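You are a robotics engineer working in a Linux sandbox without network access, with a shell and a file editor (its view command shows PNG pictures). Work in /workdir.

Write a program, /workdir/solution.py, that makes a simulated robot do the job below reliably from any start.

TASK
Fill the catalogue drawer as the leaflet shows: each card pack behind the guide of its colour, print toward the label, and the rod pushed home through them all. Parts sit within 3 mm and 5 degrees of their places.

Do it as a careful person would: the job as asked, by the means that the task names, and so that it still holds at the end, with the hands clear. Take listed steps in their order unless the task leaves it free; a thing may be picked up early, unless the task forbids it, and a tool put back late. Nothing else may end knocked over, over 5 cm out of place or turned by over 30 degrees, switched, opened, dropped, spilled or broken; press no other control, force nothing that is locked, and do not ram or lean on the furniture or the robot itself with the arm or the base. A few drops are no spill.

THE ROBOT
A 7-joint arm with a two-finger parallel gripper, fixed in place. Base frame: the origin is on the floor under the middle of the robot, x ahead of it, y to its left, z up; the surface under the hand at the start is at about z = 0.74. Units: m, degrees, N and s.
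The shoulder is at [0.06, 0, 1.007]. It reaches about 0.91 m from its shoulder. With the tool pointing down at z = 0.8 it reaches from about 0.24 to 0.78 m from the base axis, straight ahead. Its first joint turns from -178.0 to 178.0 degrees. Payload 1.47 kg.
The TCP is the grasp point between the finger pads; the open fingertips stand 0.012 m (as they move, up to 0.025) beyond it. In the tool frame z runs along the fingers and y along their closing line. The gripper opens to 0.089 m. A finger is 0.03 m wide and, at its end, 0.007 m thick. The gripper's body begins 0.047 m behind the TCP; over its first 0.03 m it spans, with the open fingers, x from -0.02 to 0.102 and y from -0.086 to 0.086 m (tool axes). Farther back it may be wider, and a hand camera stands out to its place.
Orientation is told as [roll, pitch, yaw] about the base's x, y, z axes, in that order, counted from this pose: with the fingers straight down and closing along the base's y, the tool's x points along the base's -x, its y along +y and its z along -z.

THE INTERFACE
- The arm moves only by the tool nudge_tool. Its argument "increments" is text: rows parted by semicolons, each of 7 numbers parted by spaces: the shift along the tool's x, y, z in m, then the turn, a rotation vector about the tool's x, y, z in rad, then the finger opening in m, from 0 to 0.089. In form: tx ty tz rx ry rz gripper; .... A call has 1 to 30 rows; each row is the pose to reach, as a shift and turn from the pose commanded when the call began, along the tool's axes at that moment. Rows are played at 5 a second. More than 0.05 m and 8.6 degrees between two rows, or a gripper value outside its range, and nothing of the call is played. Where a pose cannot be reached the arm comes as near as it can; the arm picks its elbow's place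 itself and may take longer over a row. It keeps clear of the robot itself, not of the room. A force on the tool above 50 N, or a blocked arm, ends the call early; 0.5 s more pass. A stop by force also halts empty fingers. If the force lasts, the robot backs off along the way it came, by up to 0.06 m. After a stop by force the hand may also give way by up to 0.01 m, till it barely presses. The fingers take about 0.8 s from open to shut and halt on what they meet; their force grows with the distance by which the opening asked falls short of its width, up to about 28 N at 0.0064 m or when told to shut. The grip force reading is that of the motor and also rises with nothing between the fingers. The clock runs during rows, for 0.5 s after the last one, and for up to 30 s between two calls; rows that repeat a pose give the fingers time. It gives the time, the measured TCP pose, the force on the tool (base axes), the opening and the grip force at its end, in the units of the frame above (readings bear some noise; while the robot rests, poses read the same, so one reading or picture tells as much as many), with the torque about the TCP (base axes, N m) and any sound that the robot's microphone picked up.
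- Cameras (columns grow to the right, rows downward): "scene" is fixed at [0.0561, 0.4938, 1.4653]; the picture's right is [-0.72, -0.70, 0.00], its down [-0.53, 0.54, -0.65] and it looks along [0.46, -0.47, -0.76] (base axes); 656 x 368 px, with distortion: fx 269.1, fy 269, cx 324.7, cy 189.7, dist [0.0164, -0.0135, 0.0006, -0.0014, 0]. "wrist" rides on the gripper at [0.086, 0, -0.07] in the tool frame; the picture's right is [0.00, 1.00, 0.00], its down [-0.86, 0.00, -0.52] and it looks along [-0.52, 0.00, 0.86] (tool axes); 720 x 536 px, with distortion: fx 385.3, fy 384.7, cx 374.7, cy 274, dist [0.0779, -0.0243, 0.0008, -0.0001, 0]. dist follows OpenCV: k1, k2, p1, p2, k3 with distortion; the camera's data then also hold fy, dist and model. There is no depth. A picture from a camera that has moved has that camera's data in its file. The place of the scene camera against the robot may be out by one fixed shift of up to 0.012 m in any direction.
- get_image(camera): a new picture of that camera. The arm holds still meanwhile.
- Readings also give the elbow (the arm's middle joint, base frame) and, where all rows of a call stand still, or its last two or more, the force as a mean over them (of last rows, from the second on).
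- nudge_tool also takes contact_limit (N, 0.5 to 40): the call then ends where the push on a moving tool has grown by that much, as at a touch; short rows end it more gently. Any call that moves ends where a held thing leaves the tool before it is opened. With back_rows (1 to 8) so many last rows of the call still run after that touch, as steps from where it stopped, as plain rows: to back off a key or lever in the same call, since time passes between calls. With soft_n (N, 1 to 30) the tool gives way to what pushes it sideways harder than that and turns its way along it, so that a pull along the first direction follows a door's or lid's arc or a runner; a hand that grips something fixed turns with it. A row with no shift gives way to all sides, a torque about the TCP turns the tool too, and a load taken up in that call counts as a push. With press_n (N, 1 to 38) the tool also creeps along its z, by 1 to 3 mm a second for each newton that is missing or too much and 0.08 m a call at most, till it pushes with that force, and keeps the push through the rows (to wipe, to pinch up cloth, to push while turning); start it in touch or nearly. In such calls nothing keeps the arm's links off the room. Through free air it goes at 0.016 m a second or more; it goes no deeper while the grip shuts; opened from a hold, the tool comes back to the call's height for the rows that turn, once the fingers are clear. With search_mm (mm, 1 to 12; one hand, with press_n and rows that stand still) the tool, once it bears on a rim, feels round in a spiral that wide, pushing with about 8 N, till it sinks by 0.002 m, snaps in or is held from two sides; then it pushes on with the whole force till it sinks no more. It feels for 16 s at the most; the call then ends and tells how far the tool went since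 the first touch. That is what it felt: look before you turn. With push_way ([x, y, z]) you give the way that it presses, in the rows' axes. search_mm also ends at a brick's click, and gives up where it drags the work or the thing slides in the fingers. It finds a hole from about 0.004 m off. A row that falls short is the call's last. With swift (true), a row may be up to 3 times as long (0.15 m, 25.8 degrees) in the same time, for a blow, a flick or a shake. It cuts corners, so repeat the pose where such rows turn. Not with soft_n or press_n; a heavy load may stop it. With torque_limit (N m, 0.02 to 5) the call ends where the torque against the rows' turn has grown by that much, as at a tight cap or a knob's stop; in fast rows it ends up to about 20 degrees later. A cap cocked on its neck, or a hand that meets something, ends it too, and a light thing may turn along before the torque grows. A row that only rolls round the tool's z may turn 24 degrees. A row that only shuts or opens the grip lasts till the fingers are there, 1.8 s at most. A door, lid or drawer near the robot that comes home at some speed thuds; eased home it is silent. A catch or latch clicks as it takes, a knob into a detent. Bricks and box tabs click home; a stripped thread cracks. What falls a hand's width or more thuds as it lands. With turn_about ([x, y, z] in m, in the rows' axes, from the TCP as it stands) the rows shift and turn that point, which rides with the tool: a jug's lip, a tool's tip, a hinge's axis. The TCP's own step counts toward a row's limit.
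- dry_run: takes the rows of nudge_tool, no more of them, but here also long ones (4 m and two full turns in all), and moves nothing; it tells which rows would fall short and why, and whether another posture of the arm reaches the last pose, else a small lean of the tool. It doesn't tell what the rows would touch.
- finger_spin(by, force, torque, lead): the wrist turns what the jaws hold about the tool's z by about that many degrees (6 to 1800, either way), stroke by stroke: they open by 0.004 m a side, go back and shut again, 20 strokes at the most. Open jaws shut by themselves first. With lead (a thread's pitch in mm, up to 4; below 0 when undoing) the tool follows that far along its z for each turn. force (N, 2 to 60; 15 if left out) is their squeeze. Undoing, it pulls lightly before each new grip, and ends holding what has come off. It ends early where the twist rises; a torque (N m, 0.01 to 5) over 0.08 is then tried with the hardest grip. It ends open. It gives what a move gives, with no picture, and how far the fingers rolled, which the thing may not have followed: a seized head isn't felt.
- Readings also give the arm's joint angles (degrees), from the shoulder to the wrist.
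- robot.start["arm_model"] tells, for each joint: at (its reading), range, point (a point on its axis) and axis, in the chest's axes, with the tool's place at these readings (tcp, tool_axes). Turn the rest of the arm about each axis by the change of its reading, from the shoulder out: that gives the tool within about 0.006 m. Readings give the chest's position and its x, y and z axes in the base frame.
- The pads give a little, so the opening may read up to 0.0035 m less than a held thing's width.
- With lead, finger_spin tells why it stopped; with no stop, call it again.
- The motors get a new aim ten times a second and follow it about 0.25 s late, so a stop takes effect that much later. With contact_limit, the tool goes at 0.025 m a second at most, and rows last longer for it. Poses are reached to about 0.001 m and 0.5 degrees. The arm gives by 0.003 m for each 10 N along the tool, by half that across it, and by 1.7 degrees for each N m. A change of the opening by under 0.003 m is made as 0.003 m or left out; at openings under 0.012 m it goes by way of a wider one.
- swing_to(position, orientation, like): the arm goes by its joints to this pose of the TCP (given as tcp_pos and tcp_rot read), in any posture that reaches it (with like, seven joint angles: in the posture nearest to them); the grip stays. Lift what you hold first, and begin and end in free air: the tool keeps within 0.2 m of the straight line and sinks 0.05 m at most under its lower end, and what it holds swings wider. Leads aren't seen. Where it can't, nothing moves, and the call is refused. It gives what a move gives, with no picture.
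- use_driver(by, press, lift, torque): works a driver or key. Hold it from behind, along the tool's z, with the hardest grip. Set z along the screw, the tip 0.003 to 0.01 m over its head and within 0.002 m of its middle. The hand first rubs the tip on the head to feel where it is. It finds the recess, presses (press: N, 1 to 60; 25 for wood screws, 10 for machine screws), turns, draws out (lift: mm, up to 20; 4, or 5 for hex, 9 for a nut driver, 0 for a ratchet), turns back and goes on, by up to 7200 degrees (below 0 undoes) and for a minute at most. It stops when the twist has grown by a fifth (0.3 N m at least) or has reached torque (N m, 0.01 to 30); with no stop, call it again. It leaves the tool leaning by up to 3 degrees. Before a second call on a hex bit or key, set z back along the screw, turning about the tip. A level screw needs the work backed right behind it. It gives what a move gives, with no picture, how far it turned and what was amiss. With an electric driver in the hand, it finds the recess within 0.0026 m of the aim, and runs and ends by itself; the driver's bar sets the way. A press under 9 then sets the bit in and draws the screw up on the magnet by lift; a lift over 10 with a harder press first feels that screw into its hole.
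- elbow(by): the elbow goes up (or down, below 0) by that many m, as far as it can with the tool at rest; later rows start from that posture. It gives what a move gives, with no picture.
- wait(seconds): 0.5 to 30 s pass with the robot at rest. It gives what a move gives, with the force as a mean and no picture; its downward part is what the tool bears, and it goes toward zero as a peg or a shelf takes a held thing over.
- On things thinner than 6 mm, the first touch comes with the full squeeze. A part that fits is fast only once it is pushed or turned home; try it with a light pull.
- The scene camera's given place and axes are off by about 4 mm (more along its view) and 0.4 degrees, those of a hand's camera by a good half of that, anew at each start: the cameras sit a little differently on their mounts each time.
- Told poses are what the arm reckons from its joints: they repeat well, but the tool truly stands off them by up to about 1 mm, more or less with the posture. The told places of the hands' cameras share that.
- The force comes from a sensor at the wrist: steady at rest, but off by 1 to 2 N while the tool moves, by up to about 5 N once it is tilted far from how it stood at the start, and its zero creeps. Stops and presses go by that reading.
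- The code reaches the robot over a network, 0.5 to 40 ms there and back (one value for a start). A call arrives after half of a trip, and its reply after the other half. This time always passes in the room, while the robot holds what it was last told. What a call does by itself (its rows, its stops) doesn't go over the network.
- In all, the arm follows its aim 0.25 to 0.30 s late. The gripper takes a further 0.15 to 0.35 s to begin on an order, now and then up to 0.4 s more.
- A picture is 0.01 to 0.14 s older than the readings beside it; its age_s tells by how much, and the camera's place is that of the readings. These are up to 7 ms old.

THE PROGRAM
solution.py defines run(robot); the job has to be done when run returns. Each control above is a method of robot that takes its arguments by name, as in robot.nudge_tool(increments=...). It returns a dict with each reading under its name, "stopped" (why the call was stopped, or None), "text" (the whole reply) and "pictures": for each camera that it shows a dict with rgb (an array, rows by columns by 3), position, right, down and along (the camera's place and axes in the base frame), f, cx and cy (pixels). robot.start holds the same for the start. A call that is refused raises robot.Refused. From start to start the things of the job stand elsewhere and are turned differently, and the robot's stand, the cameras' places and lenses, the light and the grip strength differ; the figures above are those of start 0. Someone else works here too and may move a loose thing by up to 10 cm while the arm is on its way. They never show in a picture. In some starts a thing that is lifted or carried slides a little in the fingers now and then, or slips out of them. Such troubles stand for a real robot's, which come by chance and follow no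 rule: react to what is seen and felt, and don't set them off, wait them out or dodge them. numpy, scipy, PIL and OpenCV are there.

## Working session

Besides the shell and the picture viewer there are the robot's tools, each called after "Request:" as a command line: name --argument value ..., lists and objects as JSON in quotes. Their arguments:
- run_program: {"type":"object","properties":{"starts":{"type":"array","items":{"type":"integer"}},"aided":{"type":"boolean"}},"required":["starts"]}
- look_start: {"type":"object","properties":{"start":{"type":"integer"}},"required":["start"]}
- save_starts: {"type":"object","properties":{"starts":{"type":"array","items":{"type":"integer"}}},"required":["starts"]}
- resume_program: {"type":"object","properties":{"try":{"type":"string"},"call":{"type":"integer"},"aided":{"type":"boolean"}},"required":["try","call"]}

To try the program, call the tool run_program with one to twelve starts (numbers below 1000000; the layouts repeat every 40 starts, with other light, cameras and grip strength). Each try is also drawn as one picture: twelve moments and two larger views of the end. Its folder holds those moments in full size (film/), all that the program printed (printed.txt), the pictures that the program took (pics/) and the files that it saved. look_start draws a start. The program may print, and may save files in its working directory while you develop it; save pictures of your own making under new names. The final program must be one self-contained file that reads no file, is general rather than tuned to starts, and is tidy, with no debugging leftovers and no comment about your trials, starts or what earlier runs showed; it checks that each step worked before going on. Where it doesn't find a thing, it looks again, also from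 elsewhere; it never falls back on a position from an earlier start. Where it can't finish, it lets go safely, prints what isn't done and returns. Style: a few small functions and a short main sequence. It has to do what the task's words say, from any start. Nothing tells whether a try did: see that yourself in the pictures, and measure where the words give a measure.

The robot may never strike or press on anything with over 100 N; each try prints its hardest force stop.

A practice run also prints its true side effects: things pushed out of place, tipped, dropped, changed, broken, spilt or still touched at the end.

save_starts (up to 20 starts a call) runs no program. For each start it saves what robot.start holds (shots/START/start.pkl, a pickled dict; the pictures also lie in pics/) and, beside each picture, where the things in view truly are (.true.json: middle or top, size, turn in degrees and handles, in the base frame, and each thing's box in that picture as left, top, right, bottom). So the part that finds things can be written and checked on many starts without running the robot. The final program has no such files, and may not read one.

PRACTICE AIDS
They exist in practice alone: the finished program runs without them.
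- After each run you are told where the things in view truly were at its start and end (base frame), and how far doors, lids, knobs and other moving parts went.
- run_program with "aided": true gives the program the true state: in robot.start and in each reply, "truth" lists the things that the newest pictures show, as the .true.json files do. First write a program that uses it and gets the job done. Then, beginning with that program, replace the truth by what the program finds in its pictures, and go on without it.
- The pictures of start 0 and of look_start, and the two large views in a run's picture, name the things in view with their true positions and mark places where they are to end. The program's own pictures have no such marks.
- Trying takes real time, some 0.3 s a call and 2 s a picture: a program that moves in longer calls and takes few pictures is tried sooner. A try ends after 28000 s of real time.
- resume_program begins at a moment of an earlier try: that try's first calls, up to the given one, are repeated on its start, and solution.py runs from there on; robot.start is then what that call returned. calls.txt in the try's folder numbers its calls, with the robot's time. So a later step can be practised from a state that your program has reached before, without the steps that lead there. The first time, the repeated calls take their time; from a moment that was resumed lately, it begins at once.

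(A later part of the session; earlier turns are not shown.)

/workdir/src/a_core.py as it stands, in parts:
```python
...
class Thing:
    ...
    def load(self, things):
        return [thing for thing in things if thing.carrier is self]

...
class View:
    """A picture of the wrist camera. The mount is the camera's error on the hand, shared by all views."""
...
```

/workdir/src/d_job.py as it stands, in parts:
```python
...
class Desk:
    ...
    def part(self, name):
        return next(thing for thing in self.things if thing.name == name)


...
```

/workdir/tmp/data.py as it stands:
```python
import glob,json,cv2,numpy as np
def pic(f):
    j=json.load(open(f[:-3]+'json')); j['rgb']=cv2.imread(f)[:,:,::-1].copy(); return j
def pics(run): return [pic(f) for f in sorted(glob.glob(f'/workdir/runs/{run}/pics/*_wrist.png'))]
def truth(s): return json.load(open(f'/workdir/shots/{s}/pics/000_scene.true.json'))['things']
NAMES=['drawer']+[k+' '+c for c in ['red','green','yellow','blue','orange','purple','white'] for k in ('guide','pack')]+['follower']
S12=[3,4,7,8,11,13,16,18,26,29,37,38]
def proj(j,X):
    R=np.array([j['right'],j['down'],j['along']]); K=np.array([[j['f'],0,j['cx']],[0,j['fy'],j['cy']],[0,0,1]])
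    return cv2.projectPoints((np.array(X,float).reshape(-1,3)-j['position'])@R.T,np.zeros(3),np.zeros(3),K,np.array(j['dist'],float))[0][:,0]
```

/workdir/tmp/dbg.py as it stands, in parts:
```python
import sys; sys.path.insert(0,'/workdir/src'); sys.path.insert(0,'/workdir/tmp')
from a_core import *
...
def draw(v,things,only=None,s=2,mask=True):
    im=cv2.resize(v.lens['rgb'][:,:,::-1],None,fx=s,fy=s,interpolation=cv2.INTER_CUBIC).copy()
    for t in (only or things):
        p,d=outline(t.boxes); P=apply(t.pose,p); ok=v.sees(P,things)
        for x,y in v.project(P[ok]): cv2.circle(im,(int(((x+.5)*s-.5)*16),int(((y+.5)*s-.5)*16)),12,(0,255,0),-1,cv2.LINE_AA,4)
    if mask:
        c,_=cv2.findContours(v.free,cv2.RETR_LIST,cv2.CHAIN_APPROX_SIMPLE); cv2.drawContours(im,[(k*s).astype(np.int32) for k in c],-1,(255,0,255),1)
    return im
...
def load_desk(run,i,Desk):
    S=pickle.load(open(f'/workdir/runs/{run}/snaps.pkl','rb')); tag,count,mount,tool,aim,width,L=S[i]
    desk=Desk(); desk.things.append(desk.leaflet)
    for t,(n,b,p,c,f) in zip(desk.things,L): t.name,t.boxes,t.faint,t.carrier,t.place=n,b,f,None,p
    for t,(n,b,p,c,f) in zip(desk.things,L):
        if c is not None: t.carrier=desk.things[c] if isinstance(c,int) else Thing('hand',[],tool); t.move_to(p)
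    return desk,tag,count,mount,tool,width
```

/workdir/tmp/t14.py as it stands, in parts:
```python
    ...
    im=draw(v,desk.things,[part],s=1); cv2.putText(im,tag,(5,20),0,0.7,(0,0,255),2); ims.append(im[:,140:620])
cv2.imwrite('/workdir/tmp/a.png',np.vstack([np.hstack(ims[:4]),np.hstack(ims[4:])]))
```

Request:
run_program --starts '[46,51,69,78,44,53]'

```text
start 46: the program ran to its end; ended at 162 s after 107 calls; force stops 0; side effects: cc follower is still touched; picture: runs/017_start46/film.png
truly, at the start (base frame, m): catalogue drawer middle [0.45, 0.027, 0.787], turned -95.0 degrees; guide card middle [0.424, -0.317, 0.793], turned -72.0 degrees; card pack middle [0.577, 0.379, 0.783], turned -112.0 degrees; guide card middle [0.457, -0.42, 0.793], turned -72.0 degrees; card pack middle [0.282, 0.448, 0.783], turned -85.0 degrees; guide card middle [0.391, -0.214, 0.793], turned -72.0 degrees; card pack middle [0.297, 0.28, 0.783], turned -85.0 degrees; guide card middle [0.435, -0.352, 0.793], turned -72.0 degrees; card pack middle [0.555, 0.327, 0.783], turned -112.0 degrees; guide card middle [0.402, -0.249, 0.793], turned -72.0 degrees; card pack middle [0.292, 0.336, 0.783], turned -85.0 degrees; guide card middle [0.446, -0.386, 0.793], turned -72.0 degrees; card pack middle [0.598, 0.43, 0.783], turned -112.0 degrees; guide card middle [0.413, -0.283, 0.793], turned -72.0 degrees; card pack middle [0.287, 0.392, 0.783], turned -85.0 degrees; follower block middle [0.534, 0.275, 0.785], turned -112.0 degrees
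truly, at the end (base frame, m): catalogue drawer middle [0.449, 0.027, 0.787], turned -74.0 degrees; guide card middle [0.424, -0.317, 0.793], turned -72.0 degrees; card pack middle [0.577, 0.379, 0.783], turned -112.0 degrees; guide card middle [0.457, -0.42, 0.793], turned -72.0 degrees; card pack middle [0.282, 0.448, 0.783], turned -85.0 degrees; guide card middle [0.391, -0.214, 0.793], turned -72.0 degrees; card pack middle [0.297, 0.28, 0.783], turned -85.0 degrees; guide card middle [0.435, -0.352, 0.793], turned -72.0 degrees; card pack middle [0.555, 0.327, 0.783], turned -112.0 degrees; card pack middle [0.292, 0.336, 0.783], turned -85.0 degrees; guide card middle [0.446, -0.386, 0.793], turned -72.0 degrees; card pack middle [0.598, 0.43, 0.783], turned -112.0 degrees; card pack middle [0.287, 0.392, 0.783], turned -85.0 degrees; follower block middle [0.415, 0.149, 0.995], turned -70.0 degrees; card rod middle [0.292, -0.001, 0.77], turned -91.0 degrees; rod rest middle [0.291, -0.007, 0.757], turned -91.0 degrees
drawer 0.75 [449.5  27.9] -94.9 [-0.7  0.7 -4.2  0.  -0.1 -0.1]
guide stand 0.76 [ 424.  -317.1] 107.5 [-0.7  0.7 -4.2  0.  -0.1 -0.1]
pack stand 0.77 [565.2 352.8] 67.5 [-0.7  0.7 -4.2  0.  -0.1 -0.1]
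pack stand 0.9 [289.  363.7] 95.1 [-0.7  0.7 -4.2  0.  -0.1 -0.1]
rod rest 0.53 [ 288.9 -125.7] -90.9 [-0.7  0.7 -4.2  0.  -0.1 -0.1]
colours 0.2423604090371498 ['rod', 'green guide', 'purple guide', 'blue guide', 'red guide', 'white guide', 'orange guide', 'yellow guide', 'follower', 'blue pack', 'red pack', 'purple pack', 'yellow pack', 'orange pack', 'white pack', 'green pack']
tabs [0.0, 0.51, 0.58, 0.63, 0.5, 0.0, 0.65]
print 0.02 0.08
print 0.022 0.092
leaflet [592. -64.] -90.00000000000001
drawer move 0 0 20 0
   drawer 0.73 [ 0.3 -0. ] 0.0
AGAIN drawer 0.72 [-0.4 -0. ] -0.2
follower grip 1 0 0 28 lift 4 t 109.9
   pack stand 0.75 [ 0.1 -0.2] 0.0
   part 0.9
   gripped 14.1 27.8 [-0.1, 0.4, 0.0]
   drawer 0.83 [1.3 0.2] 0.3
   hand 0.33 [ 0.1 -2.5 -0. ] [ 0.2  0.  -0. ] 14.1
  stop stopped in row 3: the force on the tool changed by as much as was aske [  0.    0.1 -51.5] [0.2, 0.3, -0.5]
   down False [-0.1  0.1 56. ] [ 0.1  0.1 -0.2] [0.2, 0.3, -0.5]
   drawer 0.73 [-0.2 -0.1] 0.1
   hand 0.41 [ 0.1 -2.2  0. ] [ 0.2 -0.1 -0.1] 14.1
  stop stopped in row 14: the force on the tool changed by as much as was ask [-0.1  0.4 -2.4] [0.8, 0.3, -0.3]
   down False [ 0.3 -0.1  6.9] [-0.   0.1  0.1] [0.8, 0.3, -0.3]
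   drawer 0.69 [-0.3 -0.5] 0.0
   hand 0.37 [ 0.  -2.2  0.1] [ 0.3 -0.1 -0.1] 14.1
  stop stopped in row 14: the force on the tool changed by as much as was ask [-0.5 -0.2 -2.5] [-0.4, -0.1, 0.8]
   down False [0.5 0.5 7. ] [ 0.  -0.4  0.1] [-0.4, -0.1, 0.8]
   drawer 0.72 [ 0.5 -0.3] 0.3
   hand 0.37 [ 0.2 -2.5 -0.1] [ 0.1  0.2 -0. ] 14.1
  stop stopped in row 14: the force on the tool changed by as much as was ask [-0.2 -0.1 -7.2] [-0.8, 0.0, 0.8]
   down False [-0.2  0.4 11.7] [ 0.1  0.1 -0.2] [-0.8, 0.0, 0.8]
Not done: the follower does not go in

start 51: the program ran to its end; ended at 316 s after 150 calls; force stops 0; side effects: none; picture: runs/017_start51/film.png
truly, at the start (base frame, m): catalogue drawer middle [0.566, -0.162, 0.787], turned -88.0 degrees; guide card middle [0.535, -0.518, 0.793], turned -71.0 degrees; card pack middle [0.623, 0.201, 0.783], turned -78.0 degrees; guide card middle [0.571, -0.62, 0.793], turned -71.0 degrees; card pack middle [0.381, 0.255, 0.783], turned -87.0 degrees; guide card middle [0.499, -0.416, 0.793], turned -71.0 degrees; card pack middle [0.391, 0.088, 0.783], turned -87.0 degrees; guide card middle [0.547, -0.552, 0.793], turned -71.0 degrees; card pack middle [0.635, 0.146, 0.783], turned -78.0 degrees; guide card middle [0.511, -0.45, 0.793], turned -71.0 degrees; card pack middle [0.387, 0.144, 0.783], turned -87.0 degrees; guide card middle [0.559, -0.586, 0.793], turned -71.0 degrees; card pack middle [0.612, 0.255, 0.783], turned -78.0 degrees; guide card middle [0.523, -0.484, 0.793], turned -71.0 degrees; card pack middle [0.384, 0.2, 0.783], turned -87.0 degrees; follower block middle [0.646, 0.091, 0.785], turned -78.0 degrees
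truly, at the end (base frame, m): catalogue drawer middle [0.567, -0.162, 0.787], turned -76.0 degrees; guide card middle [0.535, -0.518, 0.793], turned -70.0 degrees; card pack middle [0.623, 0.201, 0.783], turned -78.0 degrees; guide card middle [0.571, -0.62, 0.793], turned -70.0 degrees; card pack middle [0.381, 0.255, 0.783], turned -87.0 degrees; guide card middle [0.499, -0.415, 0.793], turned -70.0 degrees; card pack middle [0.391, 0.088, 0.783], turned -87.0 degrees; guide card middle [0.547, -0.552, 0.793], turned -70.0 degrees; card pack middle [0.635, 0.146, 0.783], turned -78.0 degrees; guide card middle [0.512, -0.452, 0.793], turned -70.0 degrees; card pack middle [0.387, 0.144, 0.783], turned -87.0 degrees; guide card middle [0.559, -0.586, 0.793], turned -70.0 degrees; card pack middle [0.612, 0.255, 0.783], turned -78.0 degrees; guide card middle [0.546, -0.074, 0.801], turned -76.0 degrees; card pack middle [0.543, -0.059, 0.791], turned -76.0 degrees; follower block middle [0.537, -0.039, 0.793], turned -77.0 degrees
2 ['rod', 'green guide', 'purple guide', 'blue guide', 'red guide', 'white guide', 'orange guide', 'yellow guide', 'follower', 'blue pack', 'red pack', 'purple pack', 'yellow pack', 'orange pack', 'white pack', 'green pack']
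tabs [0.0, 0.65, 0.71, 0.6, 0.65, 0.0, 0.69]
print 0.029 0.093
print 0.022 0.113
leaflet [ 704. -240.] -87.0
drawer move 0 0 12 0
   drawer 0.9 [-0.1 -0. ] -0.0
AGAIN drawer 0.82 [0.9 0.5] 0.1
follower grip 1 0 0 28 lift 4 t 101.6
   pack stand 0.71 [ 0.4 -0.1] 0.0
   part 0.98
   gripped 14.0 23.3 [-0.9, -0.1, 0.7]
   drawer 0.84 [-0.2  0.4] 0.2
   hand 0.5 [-0.2 -1.3 -0. ] [-0.  -0.2 -0.1] 14.0
   down True [ 0.4 -0.2  4.6] [-0.1  0.  -0.2] [-0.4, -0.1, -0.5]
   drawer 0.56 [0.6 0.2] -0.1
   placed 0.76 [-1.1 -0.6 -0.9] [ 0.3 -0.  -0.4]
white guide grip 1 0 0 28 lift 0 t 126.5
   guide stand 0.74 [0.2 0.1] -0.0
   part 0.92
   gripped 2.0 20.7 [-0.7, 1.6, 0.3]
   drawer 0.77 [-0.1 -0.1] -0.1
   hand 0.88 [-0.8 -0.3  0. ] [ 0.2  0.3 -0.1] 2.0
  stop stopped in row 5: the force on the tool changed by as much as was aske [4.  1.4 0.1] [-0.8, 0.0, 0.3]
   corner True [ 0.5 -0.1 49.6] [-4.  -0.1  0.1] [-0.8, 0.0, 0.3]
   down True [-0.3 -0.5  0.3] [-0.2  0.1 -0. ] [-0.6, 0.1, 0.1]
   drawer 0.65 [-1.2  0.2] 0.1
   placed 0.87 [-0.1 -0.2 -0.2] [0.1 0.  0. ]
white pack grip 1 0 0 11 lift 15 t 158.1
   pack stand 0.72 [ 0.1 -0. ] 0.0
   part 1.0
   gripped 24.1 24.3 [-0.3, -0.3, 0.3]
   drawer 0.63 [ 0.5 -0. ] -0.1
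   hand 0.98 [0.  0.2 0.2] [ 0.2 -0.3 -0.2] 24.1
   down True [-0.3  0.4 15.5] [ 0.1 -0.  -0. ] [-0.5, 0.1, -1.6]
   drawer 0.67 [-0.2  0.1] 0.0
   placed 0.93 [ 0.1  0.3 -0.4] [-0.2 -0.   0.1]
slide guide stand [-27.6  28.9   0. ] [90. 52. 26.]
  stop stopped in row 18: the force on the tool changed by as much as was ask [ 0.3 -0.5 -1.9] [-0.5, -0.1, 0.8]
AGAIN guide stand 0.7 [0.  0.3] 0.4
slide guide stand [-27.7  28.9   0. ] [90. 52. 26.]
  stop stopped in row 18: the force on the tool changed by as much as was ask [-0.2  0.1 -2.5] [-0.7, 0.8, 0.8]
AGAIN guide stand 0.7 [0. 0.] -0.0
slide guide stand [-27.7  28.9   0. ] [90. 52. 26.]
  stop stopped in row 18: the force on the tool changed by as much as was ask [-0.3 -0.4 -2.2] [-0.5, 0.8, 0.9]
AGAIN guide stand 0.71 [-0.1 -0.2] 0.0
slide guide stand [-27.7  28.9   0. ] [90. 52. 26.]
  stop stopped in row 18: the force on the tool changed by as much as was ask [ 0.6 -0.3 -1.7] [-0.9, 0.7, 0.7]
AGAIN guide stand 0.73 [-0.1  0.1] 0.0
Not done: the purple guide could not be taken

start 69: the program ran to its end; ended at 285 s after 187 calls; force stops 0; side effects: none; picture: runs/017_start69/film.png
truly, at the start (base frame, m): catalogue drawer middle [0.478, 0.0, 0.787], turned 91.0 degrees; guide card middle [0.464, -0.34, 0.793], turned -92.0 degrees; card pack middle [0.565, 0.335, 0.783], turned -101.0 degrees; guide card middle [0.461, -0.448, 0.793], turned -92.0 degrees; card pack middle [0.346, 0.42, 0.783], turned -89.0 degrees; guide card middle [0.467, -0.232, 0.793], turned -92.0 degrees; card pack middle [0.348, 0.252, 0.783], turned -89.0 degrees; guide card middle [0.463, -0.376, 0.793], turned -92.0 degrees; card pack middle [0.554, 0.28, 0.783], turned -101.0 degrees; guide card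 middle [0.466, -0.268, 0.793], turned -92.0 degrees; card pack middle [0.347, 0.308, 0.783], turned -89.0 degrees; guide card middle [0.462, -0.412, 0.793], turned -92.0 degrees; card pack middle [0.576, 0.39, 0.783], turned -101.0 degrees; guide card middle [0.465, -0.304, 0.793], turned -92.0 degrees; card pack middle [0.346, 0.364, 0.783], turned -89.0 degrees; follower block middle [0.543, 0.225, 0.785], turned -101.0 degrees
truly, at the end (base frame, m): catalogue drawer middle [0.478, 0.0, 0.787], turned 91.0 degrees; guide card middle [0.464, -0.34, 0.793], turned -92.0 degrees; card pack middle [0.565, 0.335, 0.783], turned -101.0 degrees; guide card middle [0.46, -0.448, 0.793], turned -92.0 degrees; card pack middle [0.346, 0.42, 0.783], turned -89.0 degrees; guide card middle [0.467, -0.232, 0.793], turned -92.0 degrees; card pack middle [0.348, 0.252, 0.783], turned -89.0 degrees; guide card middle [0.463, -0.376, 0.793], turned -92.0 degrees; card pack middle [0.554, 0.28, 0.783], turned -101.0 degrees; guide card middle [0.466, -0.268, 0.793], turned -92.0 degrees; card pack middle [0.347, 0.308, 0.783], turned -89.0 degrees; guide card middle [0.461, -0.412, 0.793], turned -92.0 degrees; card pack middle [0.576, 0.39, 0.783], turned -101.0 degrees; guide card middle [0.481, -0.091, 0.801], turned 92.0 degrees; card pack middle [0.346, 0.364, 0.783], turned -89.0 degrees; follower block middle [0.481, -0.126, 0.793], turned 91.0 degrees
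 -0.3 -0.1]
pack stand 0.81 [561.4 309. ] 78.6 [ 1.7 -4.3 -2.  -0.1 -0.3 -0.1]
pack stand 0.95 [348.  337.6] 90.8 [ 1.7 -4.3 -2.  -0.1 -0.3 -0.1]
rod rest 0.15 [920.  156.7] -89.9 [ 1.7 -4.3 -2.  -0.1 -0.3 -0.1]
drawer 0.78 [479.9  -0.5] 91.5 [ 1.7 -5.  -2.  -0.2 -0.2 -0.2]
guide stand 0.75 [ 465.4 -342.2] 88.6 [ 1.7 -5.  -2.  -0.2 -0.2 -0.2]
pack stand 0.94 [348.3 337.1] 90.9 [ 1.7 -5.  -2.  -0.2 -0.2 -0.2]
pack stand 0.86 [561.4 308.6] 78.6 [ 1.7 -5.  -2.  -0.2 -0.2 -0.2]
rod rest 0.66 [ 340.5 -131.9] -84.4 [ 1.7 -5.  -2.  -0.2 -0.2 -0.2]
colours 0.28518584550607373 ['rod', 'green guide', 'purple guide', 'blue guide', 'red guide', 'white guide', 'orange guide', 'yellow guide', 'yellow pack', 'orange pack', 'white pack', 'green pack', 'follower', 'blue pack', 'red pack', 'purple pack']
tabs [-0.0, 0.71, 0.55, 0.61, 0.47, 0.0, 0.42]
print -0.024 0.102
print -0.007 0.099
leaflet [660. -76.] -93.00000000000003
follower grip -1 0 0 28 lift 4 t 188.6
   pack stand 0.71 [-0.4  1.7] 0.1
   part 0.97
   gripped 13.9 24.8 [0.2, 0.0, 0.2]
   drawer 0.84 [ 0.2 -0.8] -0.1
   hand 0.49 [-0.2  0.8 -0.1] [ 0.1  0.1 -0.1] 13.9
   down True [-0.1 -0.2  4. ] [-0.  -0.1 -0.1] [0.1, 0.4, -0.6]
   drawer 0.78 [0.4 0.2] 0.0
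   placed 0.64 [-0.1  0.6  0.5] [-0.2 -0.4 -0.1]
white guide grip -1 0 0 28 lift 0 t 225.1
   guide stand 0.6 [0.6 1.8] -0.0
   part 0.86
   gripped 2.0 21.2 [-0.2, 1.0, 0.7]
   drawer 0.8 [-0.4 -0.1] 0.0
   hand 0.79 [-1.2 -1.2  0.1] [-0.   0.3 -0. ] 2.0
  stop stopped in row 6: the force on the tool changed by as much as was aske [-3.5 -0.  -0.1] [0.5, -0.1, 0.1]
   corner True [ 0.1  0.5 49.8] [-4.1 -0.1 -0.1] [0.5, -0.1, 0.1]
   down True [-0.2  0.7  0.9] [0.3 0.2 0.2] [-0.2, 0.1, -0.1]
   drawer 0.52 [0.1 0.1] 0.1
   placed 0.57 [-0.8  0.4  0.3] [-0.1 -0.2  0.3]
white pack grip -1 0 0 11 lift 17 t 262.1
   pack stand 0.73 [-0.5  1.9] -0.2
   part 0.67
   gripped 24.1 25.4 [-0.6, 0.5, 0.2]
DROPPED time_s: 277.0
tcp_pos: [0.347, 0.3644, 0.8652]
tcp_rot: [0.1, 0.0, 0.8]
force: [-0.2, 0.1, 0.1]
ft_torque: [-0.01, -0.05, 0.0]
width: 0.0
gripper_force: 20.8
joint angles: [26.6, 7.3, 25.6, 126.9, -4.3, 46.5, -125.9]
elbow: [0.125, 0.0581, 1.2922]
joints allow a turn about the tool's z of: [300.0, -50.0]
chest position: [-0.0002, 0.0001, 1.007]
chest axes: [[1.0, 0.0, 0.0], [0.0, 1.0, 0.0], [0.0, 0.0, 1.0]]
stopped in row 4: the held thing left the tool; the commanded pose is now the measured one [347.  364.4 865.2]
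Not done: a part slipped out of the fingers

start 78: the program ran to its end; ended at 500 s after 330 calls; force stops 0; side effects: cc guide0 is still touched; picture: runs/017_start78/film.png
truly, at the start (base frame, m): catalogue drawer middle [0.68, 0.012, 0.787], turned -83.0 degrees; guide card middle [0.528, -0.38, 0.793], turned -88.0 degrees; card pack middle [0.731, 0.348, 0.783], turned -89.0 degrees; guide card middle [0.533, -0.487, 0.793], turned -88.0 degrees; card pack middle [0.496, 0.351, 0.783], turned -93.0 degrees; guide card middle [0.524, -0.272, 0.793], turned -88.0 degrees; card pack middle [0.488, 0.183, 0.783], turned -93.0 degrees; guide card middle [0.53, -0.416, 0.793], turned -88.0 degrees; card pack middle [0.731, 0.292, 0.783], turned -89.0 degrees; guide card middle [0.526, -0.308, 0.793], turned -88.0 degrees; card pack middle [0.49, 0.239, 0.783], turned -93.0 degrees; guide card middle [0.531, -0.452, 0.793], turned -88.0 degrees; card pack middle [0.73, 0.404, 0.783], turned -89.0 degrees; guide card middle [0.527, -0.344, 0.793], turned -88.0 degrees; card pack middle [0.493, 0.295, 0.783], turned -93.0 degrees; follower block middle [0.732, 0.236, 0.785], turned -89.0 degrees
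truly, at the end (base frame, m): catalogue drawer middle [0.68, 0.012, 0.787], turned -83.0 degrees; guide card middle [0.699, -0.088, 0.996], turned -97.0 degrees; card pack middle [0.731, 0.348, 0.783], turned -89.0 degrees; guide card middle [0.689, -0.057, 0.801], turned -83.0 degrees; card pack middle [0.686, -0.041, 0.791], turned -83.0 degrees; guide card middle [0.686, -0.026, 0.801], turned -83.0 degrees; card pack middle [0.683, -0.01, 0.791], turned -82.0 degrees; guide card middle [0.681, 0.006, 0.801], turned -83.0 degrees; card pack middle [0.68, 0.023, 0.791], turned -83.0 degrees; guide card middle [0.677, 0.038, 0.801], turned -83.0 degrees; card pack middle [0.674, 0.054, 0.791], turned -83.0 degrees; guide card middle [0.673, 0.07, 0.801], turned -83.0 degrees; card pack middle [0.671, 0.084, 0.791], turned -82.0 degrees; guide card middle [0.669, 0.101, 0.801], turned -83.0 degrees; card pack middle [0.668, 0.117, 0.791], turned -83.0 degrees; follower block middle [0.664, 0.137, 0.793], turned -83.0 degrees
[-0.2 -0.3 13.6] [ 0.1  0.  -0. ] [-0.9, -0.5, -1.8]
   drawer 0.83 [ 0.2 -0. ] 0.0
   placed 0.95 [-0.  -0.1  0.1] [0.1 0.1 0.3]
green guide grip 1 0 0 28 lift 0 t 385.7
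   guide stand 0.63 [-0.  0.] -0.1
   part 0.81
   gripped 2.1 24.7 [-0.9, 0.7, 0.0]
   drawer 0.84 [-0.2  0. ] -0.0
   hand 0.97 [ 0.4 -0.2  0.1] [0.2 0.1 0.1] 2.1
  stop stopped in row 5: the force on the tool changed by as much as was aske [3.7 0.6 0.2] [-1.6, -0.4, -0.2]
   corner True [ 0.6  0.5 49.4] [-3.9 -0.3  0.3] [-1.6, -0.4, -0.2]
   down True [-0.5 -0.4  0.7] [-0.4  0.4 -0.1] [-1.8, -0.5, 1.2]
   drawer 0.81 [ 0.3 -0. ] -0.0
   placed 0.82 [-0.4 -0.3  0. ] [ 0.1  0.  -0.1]
green pack grip 1 0 -44 11 lift 13 t 417.7
   pack stand 1.0 [ 0.1 -0.1] 0.1
   part 1.0
   gripped 23.9 27.9 [-1.5, -0.9, 0.6]
   drawer 0.82 [0.1 0.2] 0.1
   hand 0.92 [0.1 0.1 0. ] [-0.1  0.  -0.2] 23.9
   down True [-0.3 -1.1 13. ] [-0.3  0.2 -0.2] [-1.4, -0.4, -1.2]
   drawer 0.77 [ 0. -0.] -0.1
   placed 0.98 [-0.3 -0.7  0.4] [-0.  -0.  -0.6]
red guide grip 1 0 0 12 lift 19 t 444.0
   guide stand 0.5 [-0.3  0.2] 0.1
   part 0.84
   gripped 2.1 23.7 [-1.0, -0.4, -0.1]
   drawer 0.81 [-0.2 -0.1] 0.0
   hand 0.9 [-0.   1.3  0.1] [-0.1  0.4  0. ] 2.1
  stop stopped in row 3: the force on the tool changed by as much as was aske [ 4.3  0.9 -1.7] [-0.8, -0.5, 2.6]
   corner True [ 0.1 -1.3 51.5] [-4.7  0.2  0. ] [-0.8, -0.5, 2.6]
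  stop stopped in row 7: the force on the tool changed by as much as was aske [ -8.5  -1.9 -15.5] [-0.8, -0.4, 0.1]
   down False [-0.9  4.2 47.6] [-2.   0.  -0.1] [-0.8, -0.4, 0.1]
   drawer 0.81 [ 0.2 -0.1] -0.0
   hand 0.62 [ 0.  -0.   0.1] [ 0.   0.3 -0.1] 2.1
   corner False [-0.1  4.5 49.5] [-4.   0.2 -0.1] [-0.8, -0.5, -0.3]
   down False [-0.1  4.5 49.5] [-4.   0.2 -0.1] [-0.8, -0.5, -0.3]
   drawer 0.83 [-0.4 -0.2] 0.0
   hand 0.61 [-0.5 -0.1  0.1] [ 0.   0.4 -0. ] 2.1
  stop stopped in row 7: the force on the tool changed by as much as was aske [ 1.2  1.  -0.7] [-1.1, -0.4, -0.2]
   corner True [ 1.1  3.  50.4] [-3.9 -0.2 -0. ] [-1.1, -0.4, -0.2]
  stop stopped in row 10: the force on the tool changed by as much as was ask [ -5.1  -1.4 -10.8] [-1.2, -0.8, 0.1]
   down False [-1.   6.5 42.8] [-1.2  0.2 -0. ] [-1.2, -0.8, 0.1]
   drawer 0.82 [ 0.  -0.1] -0.0
   hand 0.46 [0.1 0.4 0.1] [ 0.   0.3 -0.1] 2.1
   corner False [-0.1  4.8 50.7] [-3.8 -0.2 -0. ] [-1.0, -0.6, 0.2]
   down False [-0.1  4.8 50.7] [-3.8 -0.2 -0. ] [-1.0, -0.6, 0.2]
Not done: the red guide does not go in

start 44: the program ran to its end; ended at 577 s after 367 calls; force stops 0; side effects: cc guide0 is still touched; picture: runs/017_start44/film.png
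truly, at the start (base frame, m): catalogue drawer middle [0.57, -0.052, 0.787], turned -102.0 degrees; guide card middle [0.449, -0.413, 0.793], turned -99.0 degrees; card pack middle [0.618, 0.29, 0.783], turned -84.0 degrees; guide card middle [0.433, -0.52, 0.793], turned -99.0 degrees; card pack middle [0.375, 0.346, 0.783], turned -85.0 degrees; guide card middle [0.466, -0.306, 0.793], turned -99.0 degrees; card pack middle [0.389, 0.179, 0.783], turned -85.0 degrees; guide card middle [0.444, -0.449, 0.793], turned -99.0 degrees; card pack middle [0.625, 0.235, 0.783], turned -84.0 degrees; guide card middle [0.46, -0.342, 0.793], turned -99.0 degrees; card pack middle [0.384, 0.235, 0.783], turned -85.0 degrees; guide card middle [0.438, -0.484, 0.793], turned -99.0 degrees; card pack middle [0.612, 0.346, 0.783], turned -84.0 degrees; guide card middle [0.455, -0.378, 0.793], turned -99.0 degrees; card pack middle [0.379, 0.29, 0.783], turned -85.0 degrees; follower block middle [0.631, 0.179, 0.785], turned -84.0 degrees
truly, at the end (base frame, m): catalogue drawer middle [0.57, -0.052, 0.787], turned -90.0 degrees; guide card middle [0.578, -0.152, 0.994], turned -105.0 degrees; card pack middle [0.618, 0.29, 0.783], turned -84.0 degrees; guide card middle [0.57, -0.122, 0.801], turned -90.0 degrees; card pack middle [0.57, -0.106, 0.791], turned -90.0 degrees; guide card middle [0.57, -0.09, 0.801], turned -90.0 degrees; card pack middle [0.57, -0.073, 0.791], turned -89.0 degrees; guide card middle [0.57, -0.058, 0.801], turned -90.0 degrees; card pack middle [0.57, -0.042, 0.791], turned -90.0 degrees; guide card middle [0.57, -0.026, 0.801], turned -90.0 degrees; card pack middle [0.569, -0.01, 0.791], turned -90.0 degrees; guide card middle [0.57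, 0.006, 0.801], turned -90.0 degrees; card pack middle [0.569, 0.022, 0.791], turned -90.0 degrees; guide card middle [0.57, 0.038, 0.801], turned -90.0 degrees; card pack middle [0.569, 0.054, 0.791], turned -89.0 degrees; follower block middle [0.57, 0.074, 0.793], turned -89.0 degrees
yellow pack grip 1 0 0 11 lift 13 t 428.0
   pack stand 0.76 [-0.2 -0.1] -0.1
   part 0.94
   gripped 24.0 22.6 [-0.2, -0.4, 0.1]
   drawer 0.88 [0.3 0. ] -0.0
   hand 0.95 [-0.2 -0.   0.5] [ 0.1 -0.2 -0.1] 24.0
   down True [-0.4 -0.  13.9] [ 0.1 -0.1  0. ] [0.0, -0.2, -1.6]
   drawer 0.87 [-0.3  0.1] 0.0
   placed 0.9 [-0.1  0.2  0.7] [ 0.  -0.   0.4]
green guide grip 1 0 0 28 lift 0 t 457.8
   guide stand 0.66 [0.5 0.1] 0.1
   part 0.69
   gripped 2.0 19.2 [-0.3, -0.5, 0.3]
   drawer 0.86 [ 0.1 -0.2] 0.0
   hand 0.8 [ 0.2 -0.7  0. ] [0.1 0.1 0.2] 2.0
  stop stopped in row 6: the force on the tool changed by as much as was aske [ 2.8  0.1 -0.1] [-0.1, -0.2, -0.2]
   corner True [-0.1  1.5 49.8] [-3.9  0.1  0. ] [-0.1, -0.2, -0.2]
   down True [-0.3  0.9  0.3] [-0.2 -0.   0. ] [-1.1, -0.5, 1.1]
   drawer 0.84 [-0.5  0.3] -0.0
   placed 0.81 [-0.1 -0.2  0.2] [0.1 0.  0.2]
green pack grip 1 0 -44 11 lift 14 t 490.5
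   pack stand 0.99 [-0.  -0.3] 0.0
   part 0.94
   gripped 24.0 22.5 [-0.1, -0.3, -0.2]
   drawer 0.9 [0.7 0. ] 0.1
   hand 0.98 [0.5 0.3 0.1] [-0.1  0.2 -0. ] 24.0
   down True [-0.1 -0.2 14.3] [-0.  -0.1 -0.1] [-0.1, -0.6, -1.6]
   drawer 0.77 [-0.1  0.1] -0.1
   placed 0.97 [ 0.1 -0.6  0.6] [0.1 0.  0.1]
red guide grip 1 0 0 12 lift 19 t 522.5
   guide stand 0.62 [-0.3  0.2] 0.0
   part 0.75
   gripped 2.0 19.5 [-0.3, -0.3, 0.2]
   drawer 0.86 [-0.2 -0.1] -0.0
   hand 0.72 [-0.1  2.7  0. ] [-0.3 -0.3 -0. ] 2.0
  stop stopped in row 5: the force on the tool changed by as much as was aske [ 3.4 -0.3 -1.8] [-0.6, -1.1, 2.2]
   corner True [-0.4  0.5 51.5] [-4.2  0.1 -0.2] [-0.6, -1.1, 2.2]
  stop stopped in row 8: the force on the tool changed by as much as was aske [ -8.5   0.7 -14.8] [0.3, -0.7, -0.5]
   down False [ 0.9  6.2 46.8] [-1.8 -0.1  0. ] [0.3, -0.7, -0.5]
   drawer 0.87 [-0.1 -0.2] -0.0
   hand 0.74 [-0.3  3.6 -0. ] [-0.6 -0.   0.1] 2.0
   corner False [-0.   4.  49.7] [-3.9 -0.1  0.1] [-0.2, -0.1, 0.1]
   down False [-0.   4.  49.7] [-3.9 -0.1  0.1] [-0.2, -0.1, 0.1]
   drawer 0.86 [-0.   0.1] -0.0
   hand 0.73 [-0.3  3.5 -0. ] [-0.4 -0.   0. ] 2.0
   corner False [-0.2  4.2 49.7] [-3.8 -0.1  0.2] [-0.4, -0.6, -0.1]
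   down False [-0.2  4.2 49.7] [-3.8 -0.1  0.2] [-0.4, -0.6, -0.1]
   drawer 0.86 [0.1 0.1] 0.0
   hand 0.66 [-0.1  0.8  0.1] [-0.  -0.1  0.1] 2.0
   corner False [-0.4  3.6 49.7] [-3.9 -0.1  0.1] [-0.3, -0.8, -0.4]
   down False [-0.4  3.6 49.7] [-3.9 -0.1  0.1] [-0.3, -0.8, -0.4]
Not done: the red guide does not go in

start 53: the program ran to its end; ended at 582 s after 353 calls; force stops 0; side effects: none; picture: runs/017_start53/film.png
truly, at the start (base frame, m): catalogue drawer middle [0.576, -0.085, 0.787], turned -80.0 degrees; guide card middle [0.425, -0.422, 0.793], turned -106.0 degrees; card pack middle [0.598, 0.259, 0.783], turned -60.0 degrees; guide card middle [0.396, -0.526, 0.793], turned -106.0 degrees; card pack middle [0.389, 0.331, 0.783], turned -91.0 degrees; guide card middle [0.455, -0.318, 0.793], turned -106.0 degrees; card pack middle [0.388, 0.163, 0.783], turned -91.0 degrees; guide card middle [0.415, -0.456, 0.793], turned -106.0 degrees; card pack middle [0.626, 0.211, 0.783], turned -60.0 degrees; guide card middle [0.445, -0.353, 0.793], turned -106.0 degrees; card pack middle [0.388, 0.219, 0.783], turned -91.0 degrees; guide card middle [0.405, -0.491, 0.793], turned -106.0 degrees; card pack middle [0.569, 0.307, 0.783], turned -60.0 degrees; guide card middle [0.435, -0.387, 0.793], turned -106.0 degrees; card pack middle [0.389, 0.275, 0.783], turned -91.0 degrees; follower block middle [0.654, 0.162, 0.785], turned -60.0 degrees
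truly, at the end (base frame, m): catalogue drawer middle [0.576, -0.085, 0.787], turned -80.0 degrees; guide card middle [0.594, -0.184, 0.801], turned -80.0 degrees; card pack middle [0.591, -0.166, 0.791], turned -80.0 degrees; guide card middle [0.589, -0.153, 0.801], turned -80.0 degrees; card pack middle [0.585, -0.138, 0.791], turned -80.0 degrees; guide card middle [0.583, -0.122, 0.801], turned -80.0 degrees; card pack middle [0.579, -0.106, 0.791], turned -79.0 degrees; guide card middle [0.577, -0.09, 0.801], turned -80.0 degrees; card pack middle [0.574, -0.074, 0.791], turned -80.0 degrees; guide card middle [0.571, -0.058, 0.801], turned -80.0 degrees; card pack middle [0.567, -0.042, 0.791], turned -80.0 degrees; guide card middle [0.566, -0.027, 0.801], turned -80.0 degrees; card pack middle [0.563, -0.012, 0.791], turned -79.0 degrees; guide card middle [0.56, 0.004, 0.801], turned -80.0 degrees; card pack middle [0.558, 0.019, 0.791], turned -79.0 degrees; follower block middle [0.553, 0.039, 0.793], turned -79.0 degrees
placed 0.88 [ 0.5 -0.2  0.1] [-0.2 -0.2 -0.1]
yellow pack grip 1 0 0 11 lift 13 t 373.0
   pack stand 0.78 [0.1 0.2] 0.0
   part 0.95
   gripped 24.0 27.9 [-0.7, -0.3, 0.2]
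   drawer 0.85 [0.3 0.1] 0.0
   hand 0.95 [ 0.1 -0.1  0.5] [-0.  -0.   0.2] 24.0
   down True [ 0.3 -0.2 13.5] [ 0.  -0.1 -0. ] [-0.2, 0.1, -1.6]
   drawer 0.85 [0.  0.2] -0.0
   placed 0.69 [0.5 0.1 0.7] [0.1 0.1 0.3]
green guide grip 1 0 0 28 lift 0 t 400.4
   guide stand 0.63 [ 0.5 -0.1] 0.1
   part 0.77
   gripped 2.1 24.7 [-0.1, -0.6, 0.0]
   drawer 0.88 [-0.2 -0.3] 0.0
   hand 0.89 [-0.1 -1.4  0. ] [ 0.1 -0.1  0.1] 2.1
  stop stopped in row 7: the force on the tool changed by as much as was aske [2.7 0.2 0.2] [-0.8, -0.9, -0.5]
   corner True [-0.   1.4 49.5] [-4.1 -0.2  0. ] [-0.8, -0.9, -0.5]
   down True [-0.1  1.3  0.5] [-0.1  0.3 -0.1] [-0.2, -0.9, 0.0]
   drawer 0.85 [-0.1  0.1] 0.0
   placed 0.88 [0.  0.2 0.4] [-0.1 -0.2 -0. ]
green pack grip 1 0 -44 11 lift 14 t 434.1
   pack stand 0.94 [-0.5 -0.2] 0.1
   part 0.99
   gripped 24.0 28.2 [-0.5, -0.5, 1.1]
   drawer 0.89 [-0.1 -0.1] -0.0
   hand 0.93 [0.1 0.5 0.6] [0.1 0.  0.1] 24.0
   down True [ 0.5 -0.4 14.4] [-0.2  0.  -0.2] [-0.4, -0.5, -1.1]
   drawer 0.84 [ 0.  -0.2] 0.0
   placed 0.98 [ 0.5 -0.2  0.5] [-0.1  0.1 -0.3]
red guide grip 1 0 0 12 lift 19 t 466.5
   guide stand 0.56 [-0.1  0. ] 0.0
   part 0.7
   gripped 2.1 24.5 [0.2, -0.7, 0.2]
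   drawer 0.87 [ 0.1 -0.1] -0.0
   hand 1.0 [-0.3 -0.8  0.1] [ 0.3 -0.   0.1] 2.1
  stop stopped in row 5: the force on the tool changed by as much as was aske [ 3.4  1.  -0.4] [-0.5, -1.3, 0.6]
   corner True [ 0.7  0.9 50. ] [-3.8 -0.2  0.1] [-0.5, -1.3, 0.6]
   down True [-0.2  0.1 19. ] [-0.4  0.1 -0.3] [0.0, -1.6, 0.5]
   drawer 0.82 [-0.4  0.2] 0.0
   placed 0.86 [-0.2  0.1  0.2] [0.1 0.2 0. ]
red pack grip 1 0 44 11 lift 18 t 494.4
   pack stand 0.94 [-0.4  0.1] 0.0
   part 0.92
   gripped 24.0 27.8 [0.2, -0.2, 0.5]
   drawer 0.81 [ 0.3 -0. ] -0.0
   hand 0.89 [-0.6  0.2  0.4] [-0.1 -0.3 -0.2] 24.0
   down True [-1.3 -1.  18.5] [-0.1  0.2 -0.2] [0.0, -0.6, -1.3]
   drawer 0.77 [ 0.1 -0.2] 0.0
   placed 0.63 [0.8 0.2 0. ] [-0.2  0.2 -0.1]
rod plan (0, 0, 15) t 522.4
   rod rest 0.77 [0.4 0.3] -0.2
   rod 0.64 [-0.2 -0.1 32. ]
   drawer 0.87 [-1.  -0.4] 0.3
   rod in True [-23.9   0.7  23.6] [0.3, -0.9, -0.1] [0.03, 0.03, 0.01]
  stop stopped in row 10: the force on the tool changed by as much as was ask [-0.4  3.4  0.2] [0.4, -1.4, 0.3]
   pushed 271.6 [0.4, -1.4, 0.3]
Done.
```

```bash
cd /workdir; cat > tmp/t16.py <<'EOF'
import sys; sys.path.insert(0,'/workdir/tmp')
from dbg import *
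from d_job import *
ims=[]
for run in ('017_start44','017_start78'):
    S=pickle.load(open(f'/workdir/runs/{run}/snaps.pkl','rb')); P=pics(run)
    idx=[i for i,s in enumerate(S) if s[0] in('red guide','caught')][:4]
    for i in idx:
        desk,tag,count,mount,tool,width=load_desk(run,i,Desk)
        v=View(P[count],mount,width); part=desk.part('red guide')
        im=draw(v,desk.things,[part],s=2,mask=False); cv2.putText(im,tag,(560,30),0,0.7,(0,0,255),2); ims.append(im[20:640,540:940])
cv2.imwrite('/workdir/tmp/a.png',np.vstack([np.hstack(ims[:4]),np.hstack(ims[4:])]))
EOF
python tmp/t16.py; for s in 44 53 78; do grep -A9 "guide grip" runs/017_start$s/printed.txt | grep -E "hand|corner" | awk '/hand/{printf "%s ", $0} /corner/{print $0}' | sed -E 's/ +/ /g; s/\] \[[^]]*\] [0-9.]+ corner/] corner/; s/\] \[.*$/]/' | head -7 | tr '\n' ';'; echo; done
```

```text
 hand 0.88 [-1.2 0.5 0. ] corner True [-0.5 -0.2 49.5]; hand 0.92 [-0.1 -0.1 0.1] corner True [ 0.1 0.5 49.6]; hand 0.69 [ 0.2 -0.2 0. ] corner True [-0.1 0.4 49. ]; hand 0.64 [0. 1.7 0. ] corner True [-0.1 1. 49.4]; hand 0.59 [-0. 2.1 -0. ] corner True [-0.2 0.6 49.8]; hand 0.8 [ 0.2 -0.7 0. ] corner True [-0.1 1.5 49.8]; hand 0.72 [-0.1 2.7 0. ] corner True [-0.4 0.5 51.5];
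 hand 0.82 [-1.1 0.5 0.1] corner True [ 0.5 0.2 50.1]; hand 0.77 [-0.5 -1.9 -0.1] corner True [ 0.3 0.7 49.8]; hand 1.0 [-0.3 0.2 0.2] corner True [-0.1 0.1 49.5]; hand 1.0 [-0.4 -0.8 0.2] corner True [-0.1 1. 50.3]; hand 1.0 [-0.2 0. 0.3] corner True [ 0.5 0.3 49.5]; hand 0.89 [-0.1 -1.4 0. ] corner True [-0. 1.4 49.5]; hand 1.0 [-0.3 -0.8 0.1] corner True [ 0.7 0.9 50. ];
 hand 0.85 [-0.1 0.4 0.1] corner True [-0.4 0.2 50.1]; hand 0.75 [ 0.1 0.2 -0. ] corner True [-0.3 -0.5 49.5]; hand 0.91 [0.4 0. 0.2] corner True [ 0.1 0.3 49.8]; hand 0.99 [0.4 0.1 0. ] corner True [ 0.1 -0.1 49.5]; hand 0.79 [0.3 2. 0.2] corner True [-0.5 0.3 49.8]; hand 0.97 [ 0.4 -0.2 0.1] corner True [ 0.6 0.5 49.4]; hand 0.9 [-0. 1.3 0.1] corner True [ 0.1 -1.3 51.5];
```

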